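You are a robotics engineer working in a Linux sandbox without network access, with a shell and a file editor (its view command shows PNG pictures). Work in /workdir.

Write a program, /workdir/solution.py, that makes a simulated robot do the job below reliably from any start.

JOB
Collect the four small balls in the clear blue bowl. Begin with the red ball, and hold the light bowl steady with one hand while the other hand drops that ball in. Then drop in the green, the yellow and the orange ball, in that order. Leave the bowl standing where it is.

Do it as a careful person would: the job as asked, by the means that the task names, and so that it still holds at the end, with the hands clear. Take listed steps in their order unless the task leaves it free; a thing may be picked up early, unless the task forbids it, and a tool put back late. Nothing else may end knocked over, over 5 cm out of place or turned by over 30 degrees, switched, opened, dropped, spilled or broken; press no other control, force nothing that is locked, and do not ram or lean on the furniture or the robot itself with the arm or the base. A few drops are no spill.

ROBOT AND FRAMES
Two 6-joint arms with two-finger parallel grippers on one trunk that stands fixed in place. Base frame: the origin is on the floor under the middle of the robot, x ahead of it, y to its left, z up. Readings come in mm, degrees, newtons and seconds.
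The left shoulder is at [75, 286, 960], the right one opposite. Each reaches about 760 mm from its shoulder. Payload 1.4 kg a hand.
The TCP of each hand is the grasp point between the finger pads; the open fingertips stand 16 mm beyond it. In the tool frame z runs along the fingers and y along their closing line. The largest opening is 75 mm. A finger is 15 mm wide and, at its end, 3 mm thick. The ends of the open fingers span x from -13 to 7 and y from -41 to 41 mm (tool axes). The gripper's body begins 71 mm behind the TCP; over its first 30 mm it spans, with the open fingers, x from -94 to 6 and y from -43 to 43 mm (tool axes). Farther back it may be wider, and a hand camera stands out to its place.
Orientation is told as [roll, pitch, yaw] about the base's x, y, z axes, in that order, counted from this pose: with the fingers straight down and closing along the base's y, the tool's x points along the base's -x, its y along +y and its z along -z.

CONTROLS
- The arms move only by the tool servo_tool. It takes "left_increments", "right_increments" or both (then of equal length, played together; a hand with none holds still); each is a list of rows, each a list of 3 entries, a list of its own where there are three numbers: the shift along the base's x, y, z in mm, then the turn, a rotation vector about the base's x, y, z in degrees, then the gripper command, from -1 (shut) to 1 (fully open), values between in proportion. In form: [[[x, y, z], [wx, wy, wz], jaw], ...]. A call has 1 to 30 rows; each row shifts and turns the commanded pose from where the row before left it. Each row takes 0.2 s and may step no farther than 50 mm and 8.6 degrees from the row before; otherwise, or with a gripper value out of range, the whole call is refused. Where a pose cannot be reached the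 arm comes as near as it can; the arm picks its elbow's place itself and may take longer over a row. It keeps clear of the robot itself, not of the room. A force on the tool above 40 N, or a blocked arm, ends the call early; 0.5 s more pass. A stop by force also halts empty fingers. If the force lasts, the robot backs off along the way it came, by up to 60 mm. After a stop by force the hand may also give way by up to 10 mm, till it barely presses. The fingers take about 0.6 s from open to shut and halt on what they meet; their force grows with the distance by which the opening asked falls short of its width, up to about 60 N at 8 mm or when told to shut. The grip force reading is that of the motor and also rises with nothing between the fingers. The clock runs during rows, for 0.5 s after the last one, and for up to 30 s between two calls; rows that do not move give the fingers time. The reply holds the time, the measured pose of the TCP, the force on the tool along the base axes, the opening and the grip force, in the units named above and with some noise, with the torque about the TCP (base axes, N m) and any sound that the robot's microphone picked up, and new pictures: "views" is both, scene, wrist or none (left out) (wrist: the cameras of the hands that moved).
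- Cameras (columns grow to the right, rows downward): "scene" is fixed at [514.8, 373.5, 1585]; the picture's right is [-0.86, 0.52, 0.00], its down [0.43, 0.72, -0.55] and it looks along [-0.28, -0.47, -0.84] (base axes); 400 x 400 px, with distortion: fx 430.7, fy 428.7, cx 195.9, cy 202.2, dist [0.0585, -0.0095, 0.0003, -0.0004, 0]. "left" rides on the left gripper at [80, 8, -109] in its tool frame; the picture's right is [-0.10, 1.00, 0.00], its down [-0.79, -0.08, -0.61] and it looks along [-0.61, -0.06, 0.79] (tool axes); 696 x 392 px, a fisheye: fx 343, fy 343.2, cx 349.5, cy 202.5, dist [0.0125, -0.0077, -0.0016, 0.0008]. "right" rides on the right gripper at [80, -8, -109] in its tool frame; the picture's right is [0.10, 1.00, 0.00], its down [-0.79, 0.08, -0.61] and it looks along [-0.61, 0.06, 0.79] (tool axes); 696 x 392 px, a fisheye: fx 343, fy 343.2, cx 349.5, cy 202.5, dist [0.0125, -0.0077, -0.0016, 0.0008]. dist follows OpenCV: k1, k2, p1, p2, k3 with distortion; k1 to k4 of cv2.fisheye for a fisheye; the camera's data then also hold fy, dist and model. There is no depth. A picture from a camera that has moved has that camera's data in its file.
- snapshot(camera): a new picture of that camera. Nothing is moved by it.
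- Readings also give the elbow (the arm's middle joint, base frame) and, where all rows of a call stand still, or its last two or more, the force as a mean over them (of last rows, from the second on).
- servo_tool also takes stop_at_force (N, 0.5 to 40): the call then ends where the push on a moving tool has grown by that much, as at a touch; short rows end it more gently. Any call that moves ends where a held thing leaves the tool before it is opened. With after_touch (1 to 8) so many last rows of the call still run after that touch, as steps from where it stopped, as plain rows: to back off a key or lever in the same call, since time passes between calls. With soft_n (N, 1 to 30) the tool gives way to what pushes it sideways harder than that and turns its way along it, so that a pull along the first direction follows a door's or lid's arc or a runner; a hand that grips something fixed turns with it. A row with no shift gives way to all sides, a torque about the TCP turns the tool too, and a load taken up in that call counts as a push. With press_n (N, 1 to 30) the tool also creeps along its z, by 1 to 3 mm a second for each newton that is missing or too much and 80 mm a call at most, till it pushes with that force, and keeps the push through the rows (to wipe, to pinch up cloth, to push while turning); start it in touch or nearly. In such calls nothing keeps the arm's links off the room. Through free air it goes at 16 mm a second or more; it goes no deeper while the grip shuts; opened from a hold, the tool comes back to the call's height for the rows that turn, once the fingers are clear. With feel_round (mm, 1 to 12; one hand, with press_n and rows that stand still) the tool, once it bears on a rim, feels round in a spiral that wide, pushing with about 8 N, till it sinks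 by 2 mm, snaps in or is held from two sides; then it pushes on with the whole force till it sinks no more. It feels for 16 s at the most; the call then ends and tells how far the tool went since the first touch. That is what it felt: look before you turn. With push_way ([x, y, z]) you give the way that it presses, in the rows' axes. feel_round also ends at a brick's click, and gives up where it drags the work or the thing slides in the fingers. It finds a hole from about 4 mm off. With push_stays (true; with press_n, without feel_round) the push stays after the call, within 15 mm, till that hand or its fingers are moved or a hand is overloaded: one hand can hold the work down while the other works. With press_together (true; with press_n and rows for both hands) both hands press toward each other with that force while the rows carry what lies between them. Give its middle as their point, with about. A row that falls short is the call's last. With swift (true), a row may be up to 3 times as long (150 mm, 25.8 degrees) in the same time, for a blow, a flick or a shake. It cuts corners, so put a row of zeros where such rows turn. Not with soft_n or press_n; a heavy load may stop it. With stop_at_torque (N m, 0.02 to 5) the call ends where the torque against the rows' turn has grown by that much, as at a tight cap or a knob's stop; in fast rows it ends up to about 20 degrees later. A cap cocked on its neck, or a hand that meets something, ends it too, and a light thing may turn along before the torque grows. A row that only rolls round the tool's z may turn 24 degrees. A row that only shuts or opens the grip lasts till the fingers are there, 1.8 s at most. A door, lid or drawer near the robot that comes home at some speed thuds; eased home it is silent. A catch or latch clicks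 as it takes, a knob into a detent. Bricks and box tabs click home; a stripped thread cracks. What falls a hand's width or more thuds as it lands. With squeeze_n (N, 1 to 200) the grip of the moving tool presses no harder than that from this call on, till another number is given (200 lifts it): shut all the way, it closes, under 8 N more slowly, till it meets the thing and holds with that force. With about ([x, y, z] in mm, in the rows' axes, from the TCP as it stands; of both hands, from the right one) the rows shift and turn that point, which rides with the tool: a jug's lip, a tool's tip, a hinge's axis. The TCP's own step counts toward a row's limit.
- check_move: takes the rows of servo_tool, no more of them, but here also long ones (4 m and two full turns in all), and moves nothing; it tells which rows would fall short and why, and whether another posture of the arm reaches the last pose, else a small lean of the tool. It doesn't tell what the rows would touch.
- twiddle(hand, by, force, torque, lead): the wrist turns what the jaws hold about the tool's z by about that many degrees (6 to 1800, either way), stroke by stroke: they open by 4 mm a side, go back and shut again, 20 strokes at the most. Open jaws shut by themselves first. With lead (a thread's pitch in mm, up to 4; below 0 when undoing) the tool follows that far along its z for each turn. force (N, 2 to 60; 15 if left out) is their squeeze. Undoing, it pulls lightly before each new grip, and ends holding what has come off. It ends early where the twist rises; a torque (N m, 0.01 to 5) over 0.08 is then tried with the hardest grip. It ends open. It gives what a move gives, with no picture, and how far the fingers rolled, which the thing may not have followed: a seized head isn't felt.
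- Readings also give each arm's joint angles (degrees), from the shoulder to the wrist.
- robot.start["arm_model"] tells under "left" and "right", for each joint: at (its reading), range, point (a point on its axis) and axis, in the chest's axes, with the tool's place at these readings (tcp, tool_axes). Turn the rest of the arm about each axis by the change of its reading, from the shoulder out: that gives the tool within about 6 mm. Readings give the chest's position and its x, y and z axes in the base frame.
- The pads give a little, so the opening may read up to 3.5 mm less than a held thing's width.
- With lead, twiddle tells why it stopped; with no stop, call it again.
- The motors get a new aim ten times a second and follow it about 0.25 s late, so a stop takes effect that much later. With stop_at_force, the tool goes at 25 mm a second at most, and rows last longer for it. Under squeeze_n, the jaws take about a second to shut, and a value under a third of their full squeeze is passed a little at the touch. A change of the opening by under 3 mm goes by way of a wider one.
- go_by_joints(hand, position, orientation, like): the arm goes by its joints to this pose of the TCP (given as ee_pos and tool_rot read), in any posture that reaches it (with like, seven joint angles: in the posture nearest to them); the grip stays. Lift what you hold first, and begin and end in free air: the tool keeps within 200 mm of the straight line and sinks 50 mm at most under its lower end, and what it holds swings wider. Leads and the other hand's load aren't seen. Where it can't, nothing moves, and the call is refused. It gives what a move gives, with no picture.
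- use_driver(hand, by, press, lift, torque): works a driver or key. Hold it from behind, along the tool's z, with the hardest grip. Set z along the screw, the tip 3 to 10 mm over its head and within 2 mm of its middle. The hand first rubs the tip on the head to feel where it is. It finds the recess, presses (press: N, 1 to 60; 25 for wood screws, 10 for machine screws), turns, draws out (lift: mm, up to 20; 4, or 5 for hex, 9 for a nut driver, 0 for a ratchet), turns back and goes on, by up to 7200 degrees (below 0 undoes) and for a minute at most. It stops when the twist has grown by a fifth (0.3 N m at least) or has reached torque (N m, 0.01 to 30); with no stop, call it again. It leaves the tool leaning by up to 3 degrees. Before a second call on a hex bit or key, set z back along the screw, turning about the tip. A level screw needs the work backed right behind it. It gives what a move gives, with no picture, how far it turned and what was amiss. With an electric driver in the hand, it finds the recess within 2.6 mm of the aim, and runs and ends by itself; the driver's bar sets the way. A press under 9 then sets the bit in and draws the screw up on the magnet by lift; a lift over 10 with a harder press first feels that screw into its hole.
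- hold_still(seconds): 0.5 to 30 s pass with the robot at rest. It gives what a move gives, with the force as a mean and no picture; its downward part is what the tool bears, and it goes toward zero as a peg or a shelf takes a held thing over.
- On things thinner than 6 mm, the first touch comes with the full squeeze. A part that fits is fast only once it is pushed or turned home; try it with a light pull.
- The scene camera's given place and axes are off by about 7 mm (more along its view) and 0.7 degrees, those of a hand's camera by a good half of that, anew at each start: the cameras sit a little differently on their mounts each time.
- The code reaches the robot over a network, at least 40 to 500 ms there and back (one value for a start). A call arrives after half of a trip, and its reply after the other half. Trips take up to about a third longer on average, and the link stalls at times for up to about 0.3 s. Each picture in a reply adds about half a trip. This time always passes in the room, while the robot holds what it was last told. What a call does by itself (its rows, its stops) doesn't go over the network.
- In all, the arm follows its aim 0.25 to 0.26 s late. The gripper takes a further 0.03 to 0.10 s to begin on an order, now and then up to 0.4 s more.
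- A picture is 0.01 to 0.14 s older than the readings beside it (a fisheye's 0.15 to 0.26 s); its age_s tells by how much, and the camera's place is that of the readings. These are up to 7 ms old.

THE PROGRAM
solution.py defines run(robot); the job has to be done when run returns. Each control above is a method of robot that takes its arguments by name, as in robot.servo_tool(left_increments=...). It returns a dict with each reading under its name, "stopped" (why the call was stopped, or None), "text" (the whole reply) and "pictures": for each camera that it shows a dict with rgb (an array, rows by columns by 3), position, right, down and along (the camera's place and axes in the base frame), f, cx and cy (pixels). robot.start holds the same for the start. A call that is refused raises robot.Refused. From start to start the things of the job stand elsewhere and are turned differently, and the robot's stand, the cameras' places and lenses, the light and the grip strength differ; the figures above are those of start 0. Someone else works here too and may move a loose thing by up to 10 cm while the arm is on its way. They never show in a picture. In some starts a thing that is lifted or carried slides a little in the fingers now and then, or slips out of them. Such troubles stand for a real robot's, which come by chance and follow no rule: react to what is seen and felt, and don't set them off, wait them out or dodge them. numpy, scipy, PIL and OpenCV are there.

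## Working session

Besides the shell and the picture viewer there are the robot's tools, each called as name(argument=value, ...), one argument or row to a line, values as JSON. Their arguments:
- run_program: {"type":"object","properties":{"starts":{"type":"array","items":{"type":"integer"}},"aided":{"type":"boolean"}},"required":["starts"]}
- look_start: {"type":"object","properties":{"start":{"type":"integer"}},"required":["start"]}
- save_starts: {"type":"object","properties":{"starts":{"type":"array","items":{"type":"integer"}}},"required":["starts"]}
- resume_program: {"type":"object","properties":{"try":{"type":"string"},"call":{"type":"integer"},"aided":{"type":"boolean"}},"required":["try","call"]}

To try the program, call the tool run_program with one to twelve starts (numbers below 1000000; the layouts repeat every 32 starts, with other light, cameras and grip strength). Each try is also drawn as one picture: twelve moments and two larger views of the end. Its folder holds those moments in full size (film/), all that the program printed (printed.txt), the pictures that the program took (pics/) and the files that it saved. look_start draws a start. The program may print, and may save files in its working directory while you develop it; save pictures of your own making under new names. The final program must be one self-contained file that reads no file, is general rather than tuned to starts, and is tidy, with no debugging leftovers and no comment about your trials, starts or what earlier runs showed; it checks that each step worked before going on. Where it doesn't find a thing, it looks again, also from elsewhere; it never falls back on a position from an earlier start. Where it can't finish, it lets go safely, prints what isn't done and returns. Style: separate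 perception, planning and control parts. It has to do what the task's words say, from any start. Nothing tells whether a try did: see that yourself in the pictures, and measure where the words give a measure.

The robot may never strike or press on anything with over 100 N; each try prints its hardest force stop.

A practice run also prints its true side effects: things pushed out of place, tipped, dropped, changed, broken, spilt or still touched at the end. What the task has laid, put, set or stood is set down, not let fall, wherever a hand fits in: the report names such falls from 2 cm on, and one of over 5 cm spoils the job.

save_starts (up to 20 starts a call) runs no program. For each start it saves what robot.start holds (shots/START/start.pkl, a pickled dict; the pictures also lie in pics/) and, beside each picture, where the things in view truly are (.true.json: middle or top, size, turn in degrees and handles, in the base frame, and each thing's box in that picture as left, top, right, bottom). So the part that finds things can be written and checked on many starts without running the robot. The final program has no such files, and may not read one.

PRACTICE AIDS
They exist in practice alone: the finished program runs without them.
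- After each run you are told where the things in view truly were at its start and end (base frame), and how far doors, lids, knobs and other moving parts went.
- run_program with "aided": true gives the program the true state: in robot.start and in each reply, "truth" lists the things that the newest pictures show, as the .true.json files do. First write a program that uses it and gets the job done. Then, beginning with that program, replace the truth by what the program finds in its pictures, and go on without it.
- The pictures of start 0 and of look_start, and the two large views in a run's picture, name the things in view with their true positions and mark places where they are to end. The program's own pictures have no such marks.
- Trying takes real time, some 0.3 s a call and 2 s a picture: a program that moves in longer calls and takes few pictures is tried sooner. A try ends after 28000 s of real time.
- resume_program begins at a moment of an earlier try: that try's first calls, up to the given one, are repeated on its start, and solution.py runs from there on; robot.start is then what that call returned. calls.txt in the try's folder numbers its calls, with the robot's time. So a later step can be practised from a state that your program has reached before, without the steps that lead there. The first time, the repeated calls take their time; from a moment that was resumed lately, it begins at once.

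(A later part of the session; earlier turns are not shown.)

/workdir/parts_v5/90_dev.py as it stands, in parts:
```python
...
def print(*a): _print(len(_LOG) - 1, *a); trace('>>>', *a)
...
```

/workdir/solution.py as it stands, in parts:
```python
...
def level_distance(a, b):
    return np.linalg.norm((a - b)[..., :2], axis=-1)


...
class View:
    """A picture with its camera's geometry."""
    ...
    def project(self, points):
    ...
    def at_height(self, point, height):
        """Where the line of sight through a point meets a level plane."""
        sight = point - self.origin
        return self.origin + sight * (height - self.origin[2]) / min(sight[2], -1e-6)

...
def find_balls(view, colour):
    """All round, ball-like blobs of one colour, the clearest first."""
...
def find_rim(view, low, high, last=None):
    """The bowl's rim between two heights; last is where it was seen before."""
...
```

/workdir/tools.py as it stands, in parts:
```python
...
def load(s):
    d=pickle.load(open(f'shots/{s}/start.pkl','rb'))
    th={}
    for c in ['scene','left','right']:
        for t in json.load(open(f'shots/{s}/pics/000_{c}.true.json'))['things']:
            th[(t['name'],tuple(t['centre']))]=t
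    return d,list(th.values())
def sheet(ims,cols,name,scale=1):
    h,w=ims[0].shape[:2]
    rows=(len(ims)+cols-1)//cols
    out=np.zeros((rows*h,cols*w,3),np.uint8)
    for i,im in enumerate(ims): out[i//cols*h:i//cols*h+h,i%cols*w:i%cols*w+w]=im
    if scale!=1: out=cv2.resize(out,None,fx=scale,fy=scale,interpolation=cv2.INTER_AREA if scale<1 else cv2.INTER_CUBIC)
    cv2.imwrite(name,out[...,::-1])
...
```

```bash
cd /workdir && cat tools.py | head -60; ls runs/026_start402151 runs/026_start402151/pics | head -90; sed -n 1,45p runs/026_start402151/calls.txt | cut -c1-160
```

```text
import pickle, json, numpy as np, cv2, glob
def load(s):
    d=pickle.load(open(f'shots/{s}/start.pkl','rb'))
    th={}
    for c in ['scene','left','right']:
        for t in json.load(open(f'shots/{s}/pics/000_{c}.true.json'))['things']:
            th[(t['name'],tuple(t['centre']))]=t
    return d,list(th.values())
def sheet(ims,cols,name,scale=1):
    h,w=ims[0].shape[:2]
    rows=(len(ims)+cols-1)//cols
    out=np.zeros((rows*h,cols*w,3),np.uint8)
    for i,im in enumerate(ims): out[i//cols*h:i//cols*h+h,i%cols*w:i%cols*w+w]=im
    if scale!=1: out=cv2.resize(out,None,fx=scale,fy=scale,interpolation=cv2.INTER_AREA if scale<1 else cv2.INTER_CUBIC)
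    cv2.imwrite(name,out[...,::-1])
def getlog(run):
    L=pickle.load(open(glob.glob(f'runs/{run}*/log.pkl')[0],'rb'))
    for n,k,r in L:
        for p in r.get('pictures',{}).values(): p['rgb']=cv2.imdecode(p['png'],1)
    return L
def show(L,idx,cols=3,scale=1,name='view/a.png'):
    ims=[]
    for i in idx:
        want=None
        if isinstance(i,tuple): i,want=i
        for c,p in L[i][2]['pictures'].items():
            if (want is None and c=='scene') or (want and c!=want): continue
            im=np.zeros((400,696,3),np.uint8); a=p['rgb']; im[:a.shape[0],:a.shape[1]]=a
            cv2.putText(im,f'{i} {c}',(5,385),0,.8,(0,255,0),2); ims.append(im)
    sheet(ims,cols,name,scale)
def table(L,a=0,b=None):
    for i,(n,k,r) in list(enumerate(L))[a:b]:
        if 'time' not in r: continue
        h='left' if 'left_increments' in k else 'right'
        bowl=[(t['centre'],t.get('tilt')) for t in r.get('truth',[]) if t['name']=='bowl']
        print(i,r['time'],h[0],len(k.get(h+'_increments',[])),r[h+'_ee_pos'],r[h+'_tool_rot'],'F',r[h+'_force'],'o',r['left_opening'],r['right_opening'],'g',r[h+'_finger_force'],bowl or '',r['stopped'] or '')
runs/026_start402151:
calls.txt
film
film.png
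pics
printed.txt
solution.py

runs/026_start402151/pics:
000_left.json
000_left.png
000_right.json
000_right.png
000_scene.json
000_scene.png
002_left.json
002_left.png
005_right.json
005_right.png
008_left.json
008_left.png
008_scene.json
008_scene.png
011_left.json
011_left.png
014_left.json
014_left.png
016_left.json
016_left.png
019_left.json
019_left.png
022_right.json
022_right.png
022_scene.json
022_scene.png
023_right.json
023_right.png
023_scene.json
023_scene.png
024_right.json
024_right.png
024_scene.json
024_scene.png
027_right.json
027_right.png
027_scene.json
027_scene.png
030_right.json
030_right.png
033_right.json
033_right.png
035_right.json
035_right.png
042_right.json
042_right.png
042_scene.json
042_scene.png
044_right.json
044_right.png
047_right.json
047_right.png
050_right.json
050_right.png
050_scene.json
050_scene.png
058_left.json
058_left.png
058_scene.json
058_scene.png
062_left.json
062_left.png
064_left.json
064_left.png
066_left.json
066_left.png
072_left.json
072_left.png
072_scene.json
072_scene.png
074_left.json
074_left.png
076_left.json
076_left.png
080_left.json
080_left.png
080_scene.json
080_scene.png
082_left.json
082_left.png
082_scene.json
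1 3.0 s servo_tool
2 3.9 s servo_tool
3 6.5 s servo_tool
4 7.4 s servo_tool
5 15.4 s servo_tool
6 16.3 s servo_tool
7 18.6 s servo_tool
8 20.1 s servo_tool
9 21.0 s servo_tool
10 23.1 s servo_tool
11 23.9 s servo_tool
12 26.0 s servo_tool
13 26.9 s servo_tool
14 30.0 s servo_tool
15 30.8 s servo_tool
16 36.0 s servo_tool
17 36.8 s servo_tool
18 38.5 s servo_tool
19 40.1 s servo_tool
20 45.5 s servo_tool
21 46.4 s servo_tool
22 48.5 s servo_tool
23 50.4 s servo_tool
24 51.2 s servo_tool
25 53.2 s servo_tool
26 54.1 s servo_tool
27 55.8 s servo_tool
28 56.6 s servo_tool
29 60.1 s servo_tool
30 62.4 s servo_tool
31 69.2 s servo_tool
32 70.4 s servo_tool
33 71.2 s servo_tool
34 73.5 s servo_tool
35 74.4 s servo_tool
36 76.7 s servo_tool
37 77.6 s servo_tool
38 79.5 s servo_tool
39 81.6 s servo_tool
40 82.5 s servo_tool
41 89.6 s servo_tool
42 91.1 s servo_tool
43 93.2 s servo_tool
44 96.0 s servo_tool
45 99.3 s servo_tool
```

```bash
cd /workdir && sed -n 700,1050p solution.py
```

```text
    return height * UP + (0 if holder_at is None else 8 * unit((bowl - holder_at) * [1, 1, 0]))


def plan_drops(arm, obstacles, grip, release, failed):
    """Poses that bring a ball, held at the tool's point grip, to release (from the bowl's foot)."""
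    rotations, pitch, roll = tool_rotations((-5, 8, 20, 32), (-24, -12, 0, 12, 24))
    centring = (8 - 0.3 * pitch[:, None]) * unit(rotations[:, :, 0] * [1, 1, 0])   # the fingers widen to one side
    points = grip + np.einsum("ni,nij->nj", RIM_HEIGHT * UP - release - centring, rotations)
    approach = np.append(3 * release[:2], TRAVEL_HEIGHT - release[2])               # leans away from a holder
    costs = 0.02 * (pitch - 5) ** 2 + 0.1 * np.abs(roll)
    return rank_plans(arm, obstacles, obstacles.bowl + RIM_HEIGHT * UP, rotations, points, approach, costs,
                      DROP_OPENING, "inside", failed)


def plan_holds(arm, obstacles, failed):
    """Pinches of the rim, with one finger inside the wall and one outside."""
    slope = np.radians(WALL_SLOPE)
    rotations, points, approaches, costs = [], [], [], []
    for outward in circle(np.zeros(3), UP, 1.0, 24):
        down_wall = -np.cos(slope) * UP - np.sin(slope) * outward
        for side in (-1, 1):
            closing = side * (np.cos(slope) * outward - np.sin(slope) * UP)
            for pitch in (-10, 5, 18, 30):
                rotation = np.column_stack([np.cross(closing, down_wall), closing, down_wall])
                rotations.append(rotation @ turn([0, -pitch, 0]))
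                points.append(RIM_IN_TOOL - PINCH_RADIUS * outward @ rotations[-1])
                approaches.append(-85 * down_wall)
                costs.append(0.1 * abs(pitch - 10) - 10 * outward[1] * np.sign(arm.foot[1]))
    return rank_plans(arm, obstacles, obstacles.bowl + RIM_HEIGHT * UP, np.array(rotations), np.array(points),
                      np.array(approaches), np.array(costs), HOLD_OPENING, "astride", failed)


def still_good(arm, obstacles, plan, aimed):
    """Whether a plan keeps its room, and is in reach, now that it has been aimed anew."""
    moved = plan.pose.shifted((aimed.target - plan.target) * [1, 1, 0])
    gaps = obstacles.gaps(*arm.spheres_at(moved, plan.opening), plan.bowl_side)
    _, room = arm.solve([aimed.pose, aimed.hover])
    return np.all(gaps > LEAST_GAPS - SEEING_ERRORS) and np.all(room >= 0)


def lookout(arm, table, bearing=40, reach=280, spin=0, pitch=15):
    """A pose high over the table, by default the arm's place of rest; angles count towards its own side."""
    side = np.sign(arm.foot[1])
    position = arm.foot * [1, 1, 0] + turn(UP * bearing * side) @ [reach, 0, 0]
    position[2] = max(table + 210, BEAM[1, 2] + 90)
    return Pose(position, turn(UP * (bearing + spin) * side) @ FINGERS_DOWN @ turn([0, -pitch, 0]))


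def search_poses(arm, table):
    """Poses from which an arm's camera covers its part of the table: close round its foot, then far out."""
    places = ((40, 300, 90), (85, 300, 90), (-5, 300, 90), (15, 400, 0), (70, 400, 0), (85, 300, -90),
              (40, 300, -90), (-5, 300, -90), (-45, 300, -90), (-40, 400, 0))
    return [lookout(arm, table, bearing, reach, spin, 0) for bearing, reach, spin in places]


def plan_path(arm, obstacles, start, goal, opening):
    """Poses from start to goal that follow an even swing of the joints, raised if need be; or None."""
    ends, room = arm.solve([start, goal])
    if room[1] < 0:
        return None
    needed = np.minimum(PASSING_GAPS, obstacles.gaps(*arm.spheres(ends, opening)).min(axis=0) - 2)
    needed[2:] = PASSING_GAPS[2:]       # from what is on the table the hand can always rise first
    share = np.linspace(0, 1, 25)[:, None]
    positions, rotations, _, _ = arm.forward(ends[0] + share * (ends[1] - ends[0]))
    positions += (1 - share) * (start.position - positions[0]) + share * (goal.position - positions[-1])
    positions[:, 2] = np.linspace(start.position[2], goal.position[2], len(share))
    inward = unit((arm.foot - positions) * [1, 1, 0]) * np.sin(np.pi * share)
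    lower = max(min(start.position[2], goal.position[2]), obstacles.bowl[2] + TRAVEL_HEIGHT)
    for tuck in (0, 60, -60):
        for lift in (0, 15, 35, 70, 110):
            way = positions + tuck * inward
            way[:, 2] = np.maximum(way[:, 2], lower + lift)
            joints, room = arm.inverse(way, rotations)
            if room[2:-1].min() >= 0 and np.all(obstacles.gaps(*arm.spheres(joints, opening)) > needed):
                return [Pose(*pose) for pose in zip(way, rotations)] + [goal]
    return None


def plan_escape(arm, obstacles, pose, opening):
    """For a hand that has been halted: the pose above and aside with the most room and the least strain."""
    table = obstacles.bowl[2]
    shifts = circle(max(table + TRAVEL_HEIGHT - pose.position[2], 10) * UP, UP, 30.0, 12)
    rotations = np.tile(pose.rotation, (len(shifts), 1, 1))
    bowl_side = "inside" if level_distance(pose.position, obstacles.bowl) < 45 else "outside"
    costs = 0.2 * level_distance(pose.position + shifts, lookout(arm, table).position)
    for share in (0.3, 0.6, 1):
        joints, room = arm.inverse(pose.position + share * shifts, rotations)
        costs += crowding(obstacles.gaps(*arm.spheres(joints, opening), bowl_side))
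        costs += strain(joints, room) + 1000 * (room < 0)
    return pose.shifted(shifts[costs.argmin()])


def first_with_way(arm, obstacles, start, plans, opening):
    """The first of the plans whose hovering pose can be got to from the start; or None."""
    return next((plan for plan in plans if plan_path(arm, obstacles, start, plan.hover, opening)), None)


def plan_fetch(arm, obstacles, start, ball, release, failed):
    """The best grip on the ball from which it can also be carried into the bowl, with the cost of both."""
    for pick in plan_picks(arm, obstacles, ball, failed)[:5]:
        if plan_path(arm, obstacles, start, pick.hover, FULL_OPENING):
            drops = plan_drops(arm, obstacles, pick.point, release, failed)
            drop = first_with_way(arm, obstacles, pick.hover, drops[:5], 2 * BALL_RADIUS)
            if drop:
                return replace(pick, cost=pick.cost + drop.cost + 0.1 * level_distance(ball, arm.foot))
    return None


def plan_steadying(holder, picker, obstacles, ball, failed_holds, failed_picks):
    """With both arms at rest: the hold on the rim that leaves the picker the most room, with the whole cost."""
    holder_rest, picker_rest = lookout(holder, obstacles.bowl[2]), lookout(picker, obstacles.bowl[2])
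    around = Obstacles(obstacles.bowl, obstacles.balls + [ball], picker.spheres_at(picker_rest, FULL_OPENING))
    options = []
    for hold in plan_holds(holder, around, failed_holds):
        if len(options) < 4 and plan_path(holder, around, holder_rest, hold.hover, FULL_OPENING):
            beside = replace(obstacles, other_arm=holder.spheres_at(hold.pose, 4.0))
            release = release_point(obstacles.bowl, hold.pose.position)
            fetch = plan_fetch(picker, beside, picker_rest, ball, release, failed_picks)
            if fetch:
                options.append(replace(hold, cost=hold.cost + fetch.cost))
    return min(options, key=lambda plan: plan.cost, default=None)


def path_steps(start, poses, speed):
    """Steps (shift, turn) that follow the poses at an even pace, easing in and out."""
    poses = [start, *poses]
    shifts = np.diff([pose.position for pose in poses], axis=0)
    turns = [turn_vector(b.rotation @ a.rotation.T) for a, b in zip(poses[:-1], poses[1:])]
    lengths = np.maximum(np.linalg.norm(shifts, axis=1) / speed, np.linalg.norm(turns, axis=1) / 7.5) + 1e-6
    marks = np.concatenate([[0], np.cumsum(lengths)])
    paces = np.ones(int(np.ceil(marks[-1])) + 1)
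    paces[[0, -1]] = 0.5
    steps, last = [], start
    for mark in np.cumsum(paces) / paces.sum() * marks[-1]:
        k = min(np.searchsorted(marks, mark) - 1, len(lengths) - 1)
        part = (mark - marks[k]) / lengths[k]
        pose = Pose(poses[k].position + part * shifts[k], turn(part * turns[k]) @ poses[k].rotation)
        steps.append([(pose.position - last.position).tolist(), turn_vector(pose.rotation @ last.rotation.T).tolist()])
        last = pose
    return steps


# ======================================================================================
# Control
# ======================================================================================

TRAVEL_SPEED, CARRY_SPEED, NEAR_SPEED = 40.0, 20.0, 15.0    # mm a row
BALL_SQUEEZE, RIM_SQUEEZE = 25.0, 15.0                      # N
BALL_TOLERANCE = np.array([4.5, 5.0, 2.8])                  # before the fingers shut, in tool axes
RIM_TOLERANCE = np.array([6.0, 3.0, 4.0])
SAG = 12.0                                                  # by which a hand falls short when it turns to rise
REST = [[0.0, 0.0, 0.0], [0.0, 0.0, 0.0]]
MAX_ROWS = 30
ATTEMPTS = 9


class Trouble(Exception):
    """A step did not work out; it can be tried afresh."""


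class GiveUp(Exception):
    """The job cannot be finished."""


def other(hand):
    return HANDS[1 - HANDS.index(hand)]


def title(name):
    return "the bowl" if name == "bowl" else f"the {name} ball"


class Rig:
    """The robot's calls and its newest readings."""

    def __init__(self, robot):
        self.robot = robot
        self.reading = robot.start
        self.asked_opening = dict.fromkeys(HANDS, FULL_OPENING)
        self._mount_errors = {hand: [] for hand in HANDS}

    def pose(self, hand):
        angles = Rotation.from_euler("xyz", self.reading[f"{hand}_tool_rot"], degrees=True)
        return Pose(np.array(self.reading[f"{hand}_ee_pos"], float), angles.as_matrix() @ FINGERS_DOWN)

    def joints(self, hand):
        return np.array(self.reading[f"{hand}_joint angles"], float)

    def opening(self, hand):
        return self.reading[f"{hand}_opening"]

    def distance(self, hand, pose):
        return np.linalg.norm(self.pose(hand).position - pose.position)

    def holds_ball(self, hand):
        return self.asked_opening[hand] == 0 and 14 < self.opening(hand) < 2 * BALL_RADIUS + 4

    def holds_rim(self, hand):
        return self.asked_opening[hand] == 0 and 1.2 < self.opening(hand) < 11

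    def _play(self, hand, steps, views="none", **options):
        rows = [[*step, 2 * self.asked_opening[hand] / FULL_OPENING - 1] for step in steps]
        for first in range(0, len(rows), MAX_ROWS):
            try:
                self.reading = self.robot.servo_tool(**{f"{hand}_increments": rows[first:first + MAX_ROWS]},
                                                     views=views, **options)
            except self.robot.Refused as refusal:
                raise Trouble(f"a move of the {hand} hand was refused: {refusal}") from refusal
            reason = self.reading["stopped"]
            if reason:
                self.reading = self.robot.hold_still(seconds=1.5)
                raise Trouble(f"the {hand} hand was stopped: {reason}")

    def follow(self, hand, poses, speed, opening=None):
        """Move through the poses, setting the fingers on the way."""
        if opening is not None:
            self.asked_opening[hand] = opening
        self._play(hand, path_steps(self.pose(hand), poses, speed) + [REST])
        short = self.distance(hand, poses[-1])
        twist = angle_between(self.pose(hand).rotation, poses[-1].rotation)
        if short > 30 or twist > 8:
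            raise Trouble(f"the {hand} hand fell {short:.0f} mm and {twist:.0f} degrees short")

    def fingers(self, hand, opening, **options):
        self.asked_opening[hand] = opening
        self._play(hand, [REST] * 3, **options)

    def take_pictures(self, hand, views):
        """Pictures are older than their readings, so they only count once the hand is at rest."""
        for _ in range(5):
            before = self.pose(hand)
            self._play(hand, [REST], views)
            if self.distance(hand, before) < 3:
                return
        raise Trouble(f"the {hand} hand does not come to rest")

    def views(self):
        """The newest pictures: the scene's view or None, and {hand: (view, TCP)}."""
        pictures = self.reading["pictures"]
        hand_views = {}
        for hand in (hand for hand in HANDS if hand in pictures):
            pose, errors = self.pose(hand), self._mount_errors[hand]
            if len(errors) < 5 and self.opening(hand) > FULL_OPENING - 1.5:
                error = mount_error(View(pictures[hand]), hand, pose.position, pose.rotation)
                if error is not None:
                    errors.append(error)
            shift = pose.rotation @ np.median(errors, axis=0) if errors else np.zeros(3)
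            hand_views[hand] = View(pictures[hand], shift), pose.position
        return View(pictures["scene"]) if "scene" in pictures else None, hand_views


class Job:
    def __init__(self, robot):
        self.rig = Rig(robot)
        self.world = World()
        start = robot.start
        self.arms = {hand: Arm(start["arm_model"][hand], start["chest position"], start["chest axes"])
                     for hand in HANDS}
        self.collected = set()
        self.seen_inside = set()                    # what the looks into the bowl since the last drop showed
        self.pile = 0.0                             # how high over the table the balls in the bowl reach
        self.holder = None                          # the hand that is on the bowl's rim
        self.held_at = None                         # the rim's middle as that hand saw it
        self.last_hand = HANDS[0]                   # the hand that last went for a ball
        self.way_out = dict.fromkeys(HANDS)         # for a hand that is down: the pose to back out to
        self.taken_from = dict.fromkeys(HANDS)      # the plan by which a hand's ball was picked up
        self.parked = dict.fromkeys(HANDS, False)
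        self.failed = {hand: [] for hand in HANDS}  # tool rotations that led to trouble

    # ---- looking ----

    def look(self, hand, views="both"):
        """Take in new pictures; returns what the hand's own camera shows."""
        self.rig.take_pictures(hand, views)
        return self.world.update(*self.rig.views())

    def watch(self, hand, name):
        """Look for a thing from where the hand is, until it lies still; it is forgotten if it does not show."""
        last = None
        for _ in range(10):
            self.world.forget(name)
            self.look(hand)
            seen = self.world.known.get(name)
            if seen is None or (last is not None and level_distance(seen.place, last.place) < 2 + 0.1 * seen.spread):
                return
            last = seen

    def locate(self, name):
        """Find a thing whose place is not known: with the arms out of the way, then from over the table."""
        if name in self.world.known:
            return
        for hand in sorted(HANDS, key=lambda hand: hand == self.holder):
            self.park(hand)
            self.watch(hand, name)
            if name in self.world.known:
                return
        for hand in sorted(HANDS, key=lambda hand: hand != self.last_hand):
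            for pose in search_poses(self.arms[hand], self.table()):
                with suppress(Trouble):
                    self.park(other(hand))
                    self.travel(hand, pose)
                    self.watch(hand, name)
                if name in self.world.known:
                    return
        raise GiveUp(f"{title(name)} is nowhere to be seen")

    def look_inside(self, hand):
        """Note the balls that a hand over the bowl sees in it, and how high they lie."""
        seen = self.look(hand)
        if "bowl" in seen:
            rim = seen["bowl"].found
            self.seen_inside |= balls_in_bowl(seen["bowl"].view, rim)
            tops = [seen[colour].place[2] + BALL_RADIUS for colour in self.seen_inside & seen.keys()]
            if tops:
                self.pile = max(tops) - rim.centre[2] + RIM_HEIGHT

    def look_inside_anew(self):
        """Bring a hand over the bowl, turned differently from before, and look inside."""
        for hand in sorted(set(HANDS) - {self.holder}, key=lambda hand: self.reach(hand, self.world.bowl)):
            if other(hand) != self.holder:
                self.park(other(hand))
            plan = self.drop_plan(hand, None, np.zeros(3))
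            if plan is not None:
                self.failed[hand].append(plan.pose.rotation)
                self.travel(hand, plan.hover)
                self.look_inside(hand)
                return

    def shows_in_bowl(self, colour):
        """Whether the ball is seen in the bowl; balls hide each other, so it takes up to three more looks."""
        for _ in range(3):
            if colour not in self.seen_inside:
                with suppress(Trouble):
                    self.look_inside_anew()
        return colour in self.seen_inside

    # ---- moving ----

    def table(self):
        """The table's height; until it has been seen, the highest that fits under the robot's beam."""
        return BEAM[0, 2] if self.world.table is None else self.world.table

    def reach(self, hand, place):
        return level_distance(place, self.arms[hand].foot)

    def bowl_shift(self):
        return (self.world.bowl - self.held_at) * [1, 1, 0]

    def obstacles(self, hand, but=None):
        centres, radii = self.arms[other(hand)].spheres(self.rig.joints(other(hand))[None],
                                                        self.rig.opening(other(hand)))
```

```bash
cd /workdir && sed -n 1050,1340p solution.py
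```

```text
                                                        self.rig.opening(other(hand)))
        if other(hand) == self.holder:      # the arms' readings disagree; the holder is where the bowl is seen
            centres += self.bowl_shift()
        balls = [self.world.ball(colour) for colour in ORDER
                 if colour != but and colour in self.world.known and colour not in self.collected]
        bowl = self.world.bowl if "bowl" in self.world.known else np.array([5000.0, 0.0, self.table()])
        return Obstacles(bowl, balls, (centres, radii))

    def move(self, hand, poses, speed, opening=None):
        """Follow the poses; a hand that is halted on the way gets a way out to the side."""
        try:
            self.rig.follow(hand, poses, speed, opening)
        except Trouble:
            self.way_out[hand] = plan_escape(self.arms[hand], self.obstacles(hand), self.rig.pose(hand),
                                             self.rig.opening(hand))
            raise

    def travel(self, hand, goal):
        """Go to a pose in free air; an empty hand opens, one that holds a ball goes slowly."""
        self.back_out(hand)
        carrying = self.rig.holds_ball(hand)
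        path = plan_path(self.arms[hand], self.obstacles(hand), self.rig.pose(hand), goal,
                         self.rig.opening(hand) if carrying else FULL_OPENING)
        if path is None:
            raise Trouble(f"the {hand} hand has no free way")
        self.parked[hand] = False
        self.move(hand, path, *((CARRY_SPEED, None) if carrying else (TRAVEL_SPEED, FULL_OPENING)))

    def back_out(self, hand):
        """Raise a hand that is down at a ball or the bowl; of all it grips it takes only a ball along."""
        if self.way_out[hand] is None:
            return
        if self.rig.asked_opening[hand] == 0 and not self.rig.holds_ball(hand):
            self.rig.fingers(hand, HOLD_OPENING)
        if hand == self.holder:
            self.holder = None
        self.move(hand, [self.way_out[hand].shifted(SAG * UP)], CARRY_SPEED)
        self.way_out[hand] = None

    def park(self, hand):
        if hand == self.holder:
            self.park(other(hand))
        if not self.parked[hand]:
            self.travel(hand, lookout(self.arms[hand], self.table()))
            self.parked[hand] = True

    def aim(self, hand, name, plan, leeway, views="wrist"):
        """The plan, set on its target as a new picture of the hand's camera shows that."""
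        seen = self.look(hand, views).get(name)
        if seen is None:
            if name != "bowl" or self.holder is None:
                self.world.forget(name)
            raise Trouble(f"{title(name)} does not show under the hand")
        if max(level_distance(seen.place, plan.target), abs(seen.place[2] - plan.target[2])) > leeway:
            raise Trouble(f"{title(name)} is not where it was")
        rotation = plan.pose.rotation
        if name == "bowl":
            rotation = turn(np.degrees(np.cross(plan.upright, seen.found.normal))) @ rotation
            plan = replace(plan, upright=seen.found.normal)
        return replace(plan, pose=Pose(seen.place - rotation @ plan.point, rotation))

    def descend(self, hand, name, plan, shares):
        """Go to the plan and down its approach in stages, aiming anew before each; returns it as last aimed."""
        self.travel(hand, plan.hover)
        aimed = plan
        for stage, share in enumerate(shares):
            aimed = self.aim(hand, name, aimed, *((20, "wrist") if stage else (40, "both")))
            if not still_good(self.arms[hand], self.obstacles(hand, but=name), plan, aimed):
                raise Trouble(f"{title(name)} is harder to get at than it seemed")
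            if self.rig.asked_opening[hand] > plan.opening:
                self.rig.fingers(hand, plan.opening)
            self.way_out[hand] = aimed.hover
            self.rig.follow(hand, [aimed.pose.shifted(share * plan.approach)], NEAR_SPEED)
        return aimed

    def settle(self, hand, name, plan, tolerance):
        """Correct the hand's place till it is within the tolerance; a short run-up frees joints that stick."""
        for slack in (1.0, 1.1, 1.25, 1.4, 1.5):
            plan = self.aim(hand, name, plan, 12)
            pose = self.rig.pose(hand)
            miss = plan.pose.position - pose.position
            if np.all(np.abs(miss @ pose.rotation) < slack * tolerance):
                self.way_out[hand] = plan.hover
                return plan
            goal = pose.shifted(0.7 * miss)
            self.rig.follow(hand, [goal.shifted(28 * unit(plan.approach)), goal], NEAR_SPEED)
        raise Trouble(f"the {hand} hand does not settle at {title(name)}")

    @contextmanager
    def trying(self, hand, plan):
        """Should what follows fail, later plans lean towards other ways of holding the hand."""
        try:
            yield
        except Trouble:
            self.failed[hand].append(plan.pose.rotation)
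            raise

    # ---- choosing ----

    def release_point(self):
        holder_at = self.rig.pose(self.holder).position + self.bowl_shift() if self.holder else None
        return release_point(self.world.bowl, holder_at, self.pile)

    def fetch_plan(self, hand, colour):
        """How a hand would fetch the ball from where it is, the other one holding the bowl or at rest."""
        obstacles = self.obstacles(hand, but=colour)
        if self.holder is None:
            idle = self.arms[other(hand)]
            obstacles.other_arm = idle.spheres_at(lookout(idle, self.table()), FULL_OPENING)
        return plan_fetch(self.arms[hand], obstacles, self.rig.pose(hand), self.world.ball(colour),
                          self.release_point(), self.failed[hand])

    def hold_plan(self, hand, colour):
        return plan_steadying(self.arms[hand], self.arms[other(hand)], self.obstacles(hand, but=colour),
                              self.world.ball(colour), self.failed[hand], self.failed[other(hand)])

    def drop_plan(self, hand, colour, grip):
        obstacles = self.obstacles(hand, but=colour)
        plans = plan_drops(self.arms[hand], obstacles, grip, self.release_point(), self.failed[hand])
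        return first_with_way(self.arms[hand], obstacles, self.rig.pose(hand), plans, self.rig.opening(hand))

    @staticmethod
    def best_hand(plan_for, colour, hands=HANDS):
        plans = {hand: plan for hand in hands if (plan := plan_for(hand, colour))}
        return min(plans.items(), key=lambda item: item[1].cost, default=(None, None))

    # ---- the steps ----

    def hold_bowl(self, colour):
        """Pinch the rim with the hand that leaves the other one free for this ball."""
        hand, plan = self.best_hand(self.hold_plan, colour)
        if plan is None:
            raise Trouble(f"neither hand can hold the bowl while the other fetches {title(colour)}")
        with self.trying(hand, plan):
            self.park(other(hand))
            plan = self.settle(hand, "bowl", self.descend(hand, "bowl", plan, (0.75, 0.37, 0)), RIM_TOLERANCE)
            self.rig.fingers(hand, 0, squeeze_n=RIM_SQUEEZE)
            self.held_at = self.aim(hand, "bowl", plan, 12).target
            if not self.rig.holds_rim(hand):
                raise Trouble("the rim is not between the fingers")
        self.holder = hand

    def pick(self, hand, colour, plan):
        with self.trying(hand, plan):
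            plan = self.settle(hand, colour, self.descend(hand, colour, plan, (0.45, 0.13, 0)), BALL_TOLERANCE)
            self.taken_from[hand] = plan
            self.rig.fingers(hand, 0, squeeze_n=BALL_SQUEEZE)
            if not self.rig.holds_ball(hand):
                raise Trouble(f"the fingers missed {title(colour)}")
        self.world.forget(colour)

    def check_grip(self, hand, colour):
        if not self.rig.holds_ball(hand):
            raise Trouble(f"{title(colour)} slipped out")

    def lower_into_bowl(self, hand, colour):
        plan = self.drop_plan(hand, colour, self.taken_from[hand].point)
        if plan is None:
            raise Trouble(f"the {hand} hand cannot get into the bowl")
        with self.trying(hand, plan):
            plan = self.descend(hand, "bowl", plan, (0.55, 0))
            seen = self.look(hand, "wrist").get("bowl")
            if seen and seen.found.outline > 0.55 and level_distance(seen.place, plan.target) > 20:
                raise Trouble("the bowl is not where it was")
            if self.rig.distance(hand, plan.pose) > 8:
                self.rig.follow(hand, [plan.pose], NEAR_SPEED)
            if self.rig.distance(hand, plan.pose) > 14:
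                raise Trouble(f"the {hand} hand does not get down into the bowl")

    def drop(self, hand, colour):
        for tries_left in (2, 1, 0):
            try:
                self.back_out(hand)
                self.check_grip(hand, colour)
                self.locate("bowl")
                self.lower_into_bowl(hand, colour)
                break
            except Trouble as trouble:
                if not tries_left or not self.rig.holds_ball(hand):
                    raise
                print(f"Aiming again: {trouble}.")
                self.look(hand)
        self.check_grip(hand, colour)
        if colour == ORDER[0] and not (self.holder and self.rig.holds_rim(self.holder)):
            raise Trouble("the bowl is no longer held")
        self.rig.fingers(hand, DROP_OPENING)
        self.back_out(hand)
        self.world.forget(colour)
        self.seen_inside = set()
        self.look_inside(hand)

    def set_down(self, hand):
        """Put a ball that is still in the hand back where it lay."""
        if not self.rig.holds_ball(hand):
            return
        plan = self.taken_from[hand]
        self.travel(hand, plan.hover)
        self.way_out[hand] = plan.hover
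        self.rig.follow(hand, [plan.pose.shifted(0.2 * plan.approach)], NEAR_SPEED)
        self.rig.follow(hand, [plan.pose], NEAR_SPEED)
        self.rig.fingers(hand, PICK_OPENING)

    def free_hands(self):
        """Leave each hand empty and raised; a hold of the bowl stays unless it is lost or was in a ball's way."""
        ball_not_let_in = any(self.rig.holds_ball(hand) for hand in HANDS)
        for hand in HANDS:
            if hand != self.holder:
                self.set_down(hand)
                self.back_out(hand)
        if self.holder and (ball_not_let_in or not self.rig.holds_rim(self.holder)):
            self.failed[self.holder].append(self.rig.pose(self.holder).rotation)
            self.park(self.holder)

    def bring_in(self, colour, afresh):
        """One attempt at getting a ball into the bowl."""
        self.free_hands()
        if afresh:
            self.watch(self.last_hand, colour)
        self.locate("bowl")
        self.locate(colour)
        if level_distance(self.world.ball(colour), self.world.bowl) < 50 and self.shows_in_bowl(colour):
            return
        if self.holder and colour != ORDER[0]:
            self.park(self.holder)
        if self.holder is None and colour == ORDER[0]:
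            self.hold_bowl(colour)
        hand, plan = self.best_hand(self.fetch_plan, colour, [hand for hand in HANDS if hand != self.holder])
        if plan is None:
            for hand in HANDS:
                self.park(hand)
            raise Trouble(f"no hand can get at {title(colour)}")
        self.last_hand = hand
        if self.holder is None:
            self.park(other(hand))
        self.pick(hand, colour, plan)
        self.drop(hand, colour)
        if not self.shows_in_bowl(colour):
            raise Trouble(f"{title(colour)} does not show in the bowl")

    def collect(self, colour, afresh=False):
        self.failed = {hand: [] for hand in HANDS}
        self.collected.discard(colour)
        for attempt in range(ATTEMPTS):
            try:
                self.bring_in(colour, afresh or attempt > 0)
            except Trouble as trouble:
                print(f"Trying again: {trouble}.")
            else:
                self.collected.add(colour)
                return
        raise GiveUp(f"{title(colour)} could not be brought in")

    def work(self):
        self.world.update(*self.rig.views())
        for hand in HANDS:
            with suppress(Trouble):
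                self.park(hand)
                self.look(hand, "wrist")
        for colour in ORDER:
            self.collect(colour)
        for colour in ORDER:
            if not self.shows_in_bowl(colour):
                self.collect(colour, afresh=True)

    def withdraw(self):
        """Let go of everything and bring both arms to rest, as far as that can be done safely."""
        for step in 3 * (self.set_down, self.back_out, self.park):
            for hand in sorted(HANDS, key=lambda hand: hand == self.holder):
                try:
                    step(hand)
                except Trouble as trouble:
                    print(f"While withdrawing: {trouble}.")


def run(robot):
    job = Job(robot)
    try:
        job.work()
    except GiveUp as reason:
        print(f"Stopping: {reason}.")
    job.withdraw()
    missing = [colour for colour in ORDER if colour not in job.collected]
    print(f"Not in the bowl: {', '.join(missing)}." if missing else "All four balls are in the bowl.")
```

```bash
cd /workdir && cat runs/026_start402151/pics/022_right.json | head -c 900; echo; cat > ev22.py <<'EOF'
import sys,glob,json,os,cv2,numpy as np
import solution as S
np.set_printoptions(suppress=True,linewidth=200,precision=0)
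def pic(f):
    d=json.load(open(f[:-4]+'.json')); d['rgb']=cv2.imread(f)[...,::-1]; return d
run,what,upto=sys.argv[1],sys.argv[2],int(sys.argv[3])
for f in sorted(glob.glob(f'runs/{run}/pics/*.png')):
    if int(os.path.basename(f)[:3])>upto: break
    v=S.View(pic(f))
    if what=='bowl':
        r=S.find_rim(v,788,844)
        if r: print(os.path.basename(f),r.centre,'o%.2f'%r.outline,'at h',v.at_height(r.centre,816))
        else: print(os.path.basename(f),None)
    else:
        b=S.find_balls(v,what)
        print(os.path.basename(f),*[f"{x.centre} o{x.outline:.2f} at h {v.at_height(x.centre,753)} px {v.project(x.centre)}" for x in b[:2]])
EOF
python ev22.py 026_start402151 red 36; echo; python ev22.py 026_start215066 bowl 110
```

```text
{"position": [339.9, -33.3, 953.3], "right": [-0.7646, 0.6441, -0.0271], "down": [0.3198, 0.4155, 0.8515], "along": [0.5597, 0.6423, -0.5237], "f": 343.0, "cx": 349.5, "cy": 202.5, "fy": 343.2, "dist": [0.0125, -0.0077, -0.0016, 0.0008], "model": "fisheye", "age_s": 0.182}
000_left.png [377.  63. 760.] o1.00 at h [380.  56. 753.] px [102. 144.]
000_right.png [392.  95. 763.] o1.00 at h [396. 107. 753.] px [612. 166.]
000_scene.png [421.  52. 727.] o1.00 at h [406.  78. 753.] px [113. 169.]
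002_left.png
005_right.png
008_left.png
008_scene.png
011_left.png
014_left.png
016_left.png
019_left.png
022_right.png [386.  91. 764.] o1.00 at h [389.  98. 753.] px [426.  56.]
022_scene.png
023_right.png [386.  91. 764.] o1.00 at h [389.  98. 753.] px [426.  56.]
023_scene.png
024_right.png [386.  91. 764.] o1.00 at h [389.  98. 753.] px [426.  56.]
024_scene.png
027_right.png [391.  94. 771.] o1.00 at h [392.  94. 753.] px [339. 191.]
027_scene.png
030_right.png [391.  92. 770.] o1.00 at h [392.  92. 753.] px [337. 195.]
033_right.png [391.  91. 769.] o1.00 at h [392.  91. 753.] px [351. 200.]
035_right.png [391.  91. 769.] o1.00 at h [392.  91. 753.] px [343. 195.]

000_left.png [344. -64. 809.] o0.91 at h [342. -60. 816.]
000_right.png [341. -56. 822.] o1.00 at h [344. -55. 816.]
000_scene.png [358. -62. 829.] o0.72 at h [345. -66. 816.]
002_left.png None
005_right.png None
008_left.png [349. -66. 815.] o0.84 at h [348. -65. 816.]
008_scene.png [359. -61. 829.] o0.69 at h [345. -66. 816.]
011_left.png [349. -66. 816.] o0.97 at h [349. -65. 816.]
014_left.png [349. -67. 815.] o0.91 at h [348. -66. 816.]
016_left.png [349. -67. 816.] o0.82 at h [348. -67. 816.]
019_left.png [349. -68. 816.] o0.78 at h [349. -68. 816.]
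021_right.png [340. -60. 812.] o0.47 at h [339. -62. 816.]
021_scene.png [358. -62. 829.] o0.57 at h [345. -66. 816.]
024_right.png [338. -59. 814.] o0.42 at h [338. -61. 816.]
027_right.png None
029_right.png None
034_right.png [339. -56. 823.] o0.72 at h [342. -56. 816.]
034_scene.png [357. -62. 828.] o0.52 at h [345. -66. 816.]
036_right.png [339. -55. 822.] o0.72 at h [342. -56. 816.]
039_right.png [339. -54. 822.] o0.57 at h [344. -56. 816.]
042_right.png [340. -58. 823.] o0.78 at h [343. -58. 816.]
042_scene.png [359. -61. 832.] o0.53 at h [343. -67. 816.]
050_left.png [343. -67. 811.] o0.89 at h [342. -61. 816.]
050_scene.png [359. -63. 830.] o0.71 at h [344. -68. 816.]
053_left.png [343. -68. 812.] o0.96 at h [343. -59. 816.]
056_left.png [344. -70. 811.] o0.65 at h [342. -53. 816.]
058_left.png None
064_left.png [346. -70. 817.] o0.82 at h [346. -71. 816.]
064_scene.png [359. -63. 831.] o0.68 at h [344. -68. 816.]
066_left.png [345. -71. 817.] o0.84 at h [346. -72. 816.]
068_left.png [345. -72. 817.] o0.74 at h [346. -73. 816.]
072_left.png [345. -70. 817.] o0.87 at h [346. -71. 816.]
072_scene.png [358. -63. 830.] o0.68 at h [344. -68. 816.]
076_right.png None
076_scene.png [358. -63. 830.] o0.52 at h [344. -67. 816.]
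079_right.png None
082_right.png None
084_right.png None
089_right.png [341. -61. 823.] o0.78 at h [344. -58. 816.]
089_scene.png [359. -63. 830.] o0.68 at h [344. -68. 816.]
091_right.png [340. -61. 822.] o0.85 at h [344. -57. 816.]
093_right.png [339. -60. 822.] o0.72 at h [344. -54. 816.]
097_right.png [341. -61. 823.] o0.89 at h [344. -58. 816.]
097_scene.png [358. -63. 829.] o0.68 at h [345. -68. 816.]
100_left.png [341. -67. 809.] o0.97 at h [339. -53. 816.]
100_scene.png [358. -63. 829.] o0.72 at h [345. -68. 816.]
103_left.png [341. -65. 810.] o0.56 at h [338. -47. 816.]
105_left.png [ 367. -127.  795.] o0.48 at h [345. -30. 816.]
108_left.png None
```

```bash
cd /workdir && cat > ev23.py <<'EOF'
import sys,glob,json,os,cv2,numpy as np
import solution as S
from tools import sheet
def pic(f):
    d=json.load(open(f[:-4]+'.json')); d['rgb']=cv2.imread(f)[...,::-1]; return d
tiles=[]
for run in sorted(glob.glob(f'runs/{sys.argv[1]}_*')):
    seen=[];first=None
    for f in sorted(glob.glob(f'{run}/pics/*_[lr]*.png')):
        n=os.path.basename(f)[:3]
        if n=='000' or not os.path.exists(f'{run}/pics/{n}_scene.png'): continue
        p=pic(f); v=S.View(p)
        rim=S.find_rim(v,788,844)
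        if rim is None or np.linalg.norm(rim.centre-v.origin)>260: continue
        for c in S.ORDER:
            if c in [s for s,_ in seen]: continue
            # lying deep in the bowl, not held over it
            if any(S.level_distance(b.centre,rim.centre)<45 and b.centre[2]<rim.centre[2]-25 for b in S.find_balls(v,c)):
                seen.append((c,int(n)))
                if c=='red': first=(p,rim,v,os.path.basename(f))
    print(os.path.basename(run),seen,flush=True)
    if first:
        p,rim,v,name=first
        im=np.ascontiguousarray(p['rgb'])
        cv2.putText(im,os.path.basename(run)[9:]+' '+name[:-4],(5,25),0,.8,(0,255,0),2)
        tiles.append(im)
sheet(tiles,3,f'view/hold_{sys.argv[1]}.png',0.72)
EOF
python ev23.py 026
```

```text
026_start190806 [('red', 48), ('green', 78), ('yellow', 103), ('orange', 127)]
026_start206775 [('red', 45), ('green', 75), ('yellow', 100), ('orange', 124)]
026_start215066 [('red', 42), ('green', 72), ('yellow', 97), ('orange', 125)]
026_start22927 [('red', 47), ('green', 77), ('yellow', 102), ('orange', 125)]
026_start313606 [('red', 44), ('green', 75), ('yellow', 101), ('orange', 124)]
026_start379051 [('red', 44), ('green', 74), ('yellow', 99), ('orange', 123)]
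026_start402151 [('red', 50), ('green', 80), ('yellow', 103), ('orange', 124)]
026_start656446 [('red', 45), ('green', 75), ('yellow', 101), ('orange', 127)]
026_start711092 [('red', 43), ('green', 73), ('yellow', 98), ('orange', 122)]
026_start724491 [('red', 45), ('green', 75), ('yellow', 100), ('orange', 124)]
026_start937488 [('red', 45), ('green', 75), ('yellow', 100), ('orange', 124)]
026_start987001 [('red', 44), ('green', 75), ('yellow', 100), ('orange', 124)]
```

View /workdir/view/hold_026.png

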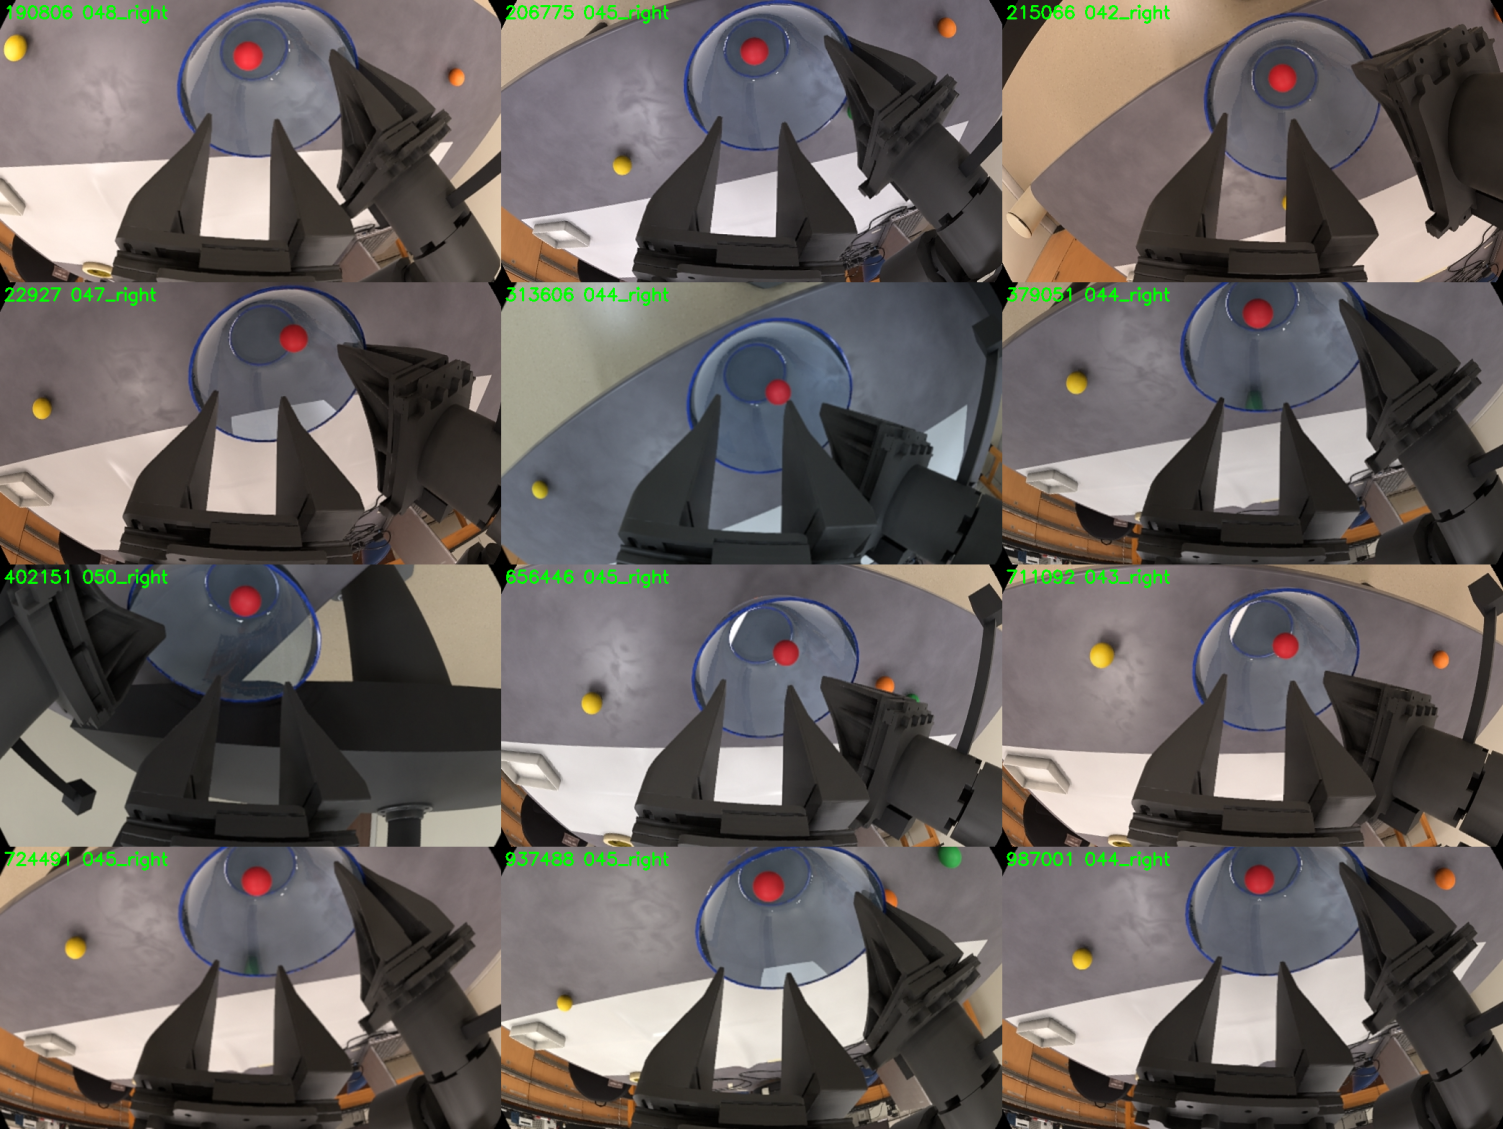

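```bash
cd /workdir && md5sum solution.py runs/02[456]_*/solution.py | awk '{print $1}' | sort | uniq -c; grep -hE "again|Stopping|withdrawing|Not in" runs/02[456]_*/printed.txt; grep -l "All four balls" runs/02[456]_*/printed.txt | wc -l; grep -nE "open\(|pickle|truth|imwrite|trace" solution.py
```

```text
     37 7f2a9e292100eadf8a6daaab36392902
Trying again: the bowl is not where it was.
Aiming again: the bowl is harder to get at than it seemed.
Trying again: the red ball is not where it was.
Aiming again: the bowl is not where it was.
Trying again: the red ball is not where it was.
36
```

```bash
cd /workdir && (python ev23.py 024 > /tmp/a.txt & python ev23.py 025 > /tmp/b.txt; wait); cat /tmp/a.txt /tmp/b.txt; grep -lE "again" runs/02[456]_*/printed.txt
```

```text
024_start133173 [('red', 44), ('green', 74), ('yellow', 99), ('orange', 123)]
024_start138985 [('red', 43), ('green', 73), ('yellow', 98), ('orange', 123)]
024_start145852 [('red', 48), ('green', 78), ('yellow', 103), ('orange', 128)]
024_start167652 [('red', 45), ('green', 75), ('yellow', 100), ('orange', 124)]
024_start2195 [('red', 45), ('green', 75), ('yellow', 100), ('orange', 124)]
024_start466779 [('red', 46), ('green', 76), ('yellow', 101), ('orange', 125)]
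024_start647762 [('red', 44), ('green', 77), ('yellow', 102), ('orange', 126)]
024_start648266 [('red', 48), ('green', 81), ('yellow', 104), ('orange', 129)]
024_start75746 [('red', 45), ('green', 75), ('yellow', 100), ('orange', 123)]
024_start799244 [('red', 45), ('green', 77), ('yellow', 102), ('orange', 125)]
024_start836184 [('red', 46), ('green', 76), ('yellow', 101), ('orange', 125)]
024_start914056 [('red', 45), ('green', 75), ('yellow', 100), ('orange', 126)]
025_start174237 [('red', 43), ('green', 73), ('yellow', 99), ('orange', 124)]
025_start174885 [('red', 43), ('green', 73), ('yellow', 98), ('orange', 122)]
025_start208878 [('red', 43), ('green', 73), ('yellow', 98), ('orange', 122)]
025_start219953 [('red', 43), ('green', 73), ('yellow', 98), ('orange', 122)]
025_start226255 [('red', 43), ('green', 73), ('yellow', 98), ('orange', 122)]
025_start303649 [('red', 45), ('green', 75), ('yellow', 100), ('orange', 124)]
025_start329191 [('red', 55), ('green', 85), ('yellow', 108), ('orange', 129)]
025_start565728 [('red', 43), ('green', 73), ('yellow', 98), ('orange', 122)]
025_start5894 [('red', 43), ('green', 73), ('yellow', 98), ('orange', 122)]
025_start811501 [('red', 45), ('green', 75), ('yellow', 100), ('orange', 124)]
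025_start915107 [('red', 55), ('green', 85), ('yellow', 110), ('orange', 132)]
025_start919007 [('red', 46), ('green', 78), ('yellow', 103), ('orange', 126)]
runs/025_start329191/printed.txt
runs/025_start915107/printed.txt
runs/026_start215066/printed.txt
runs/026_start402151/printed.txt
```

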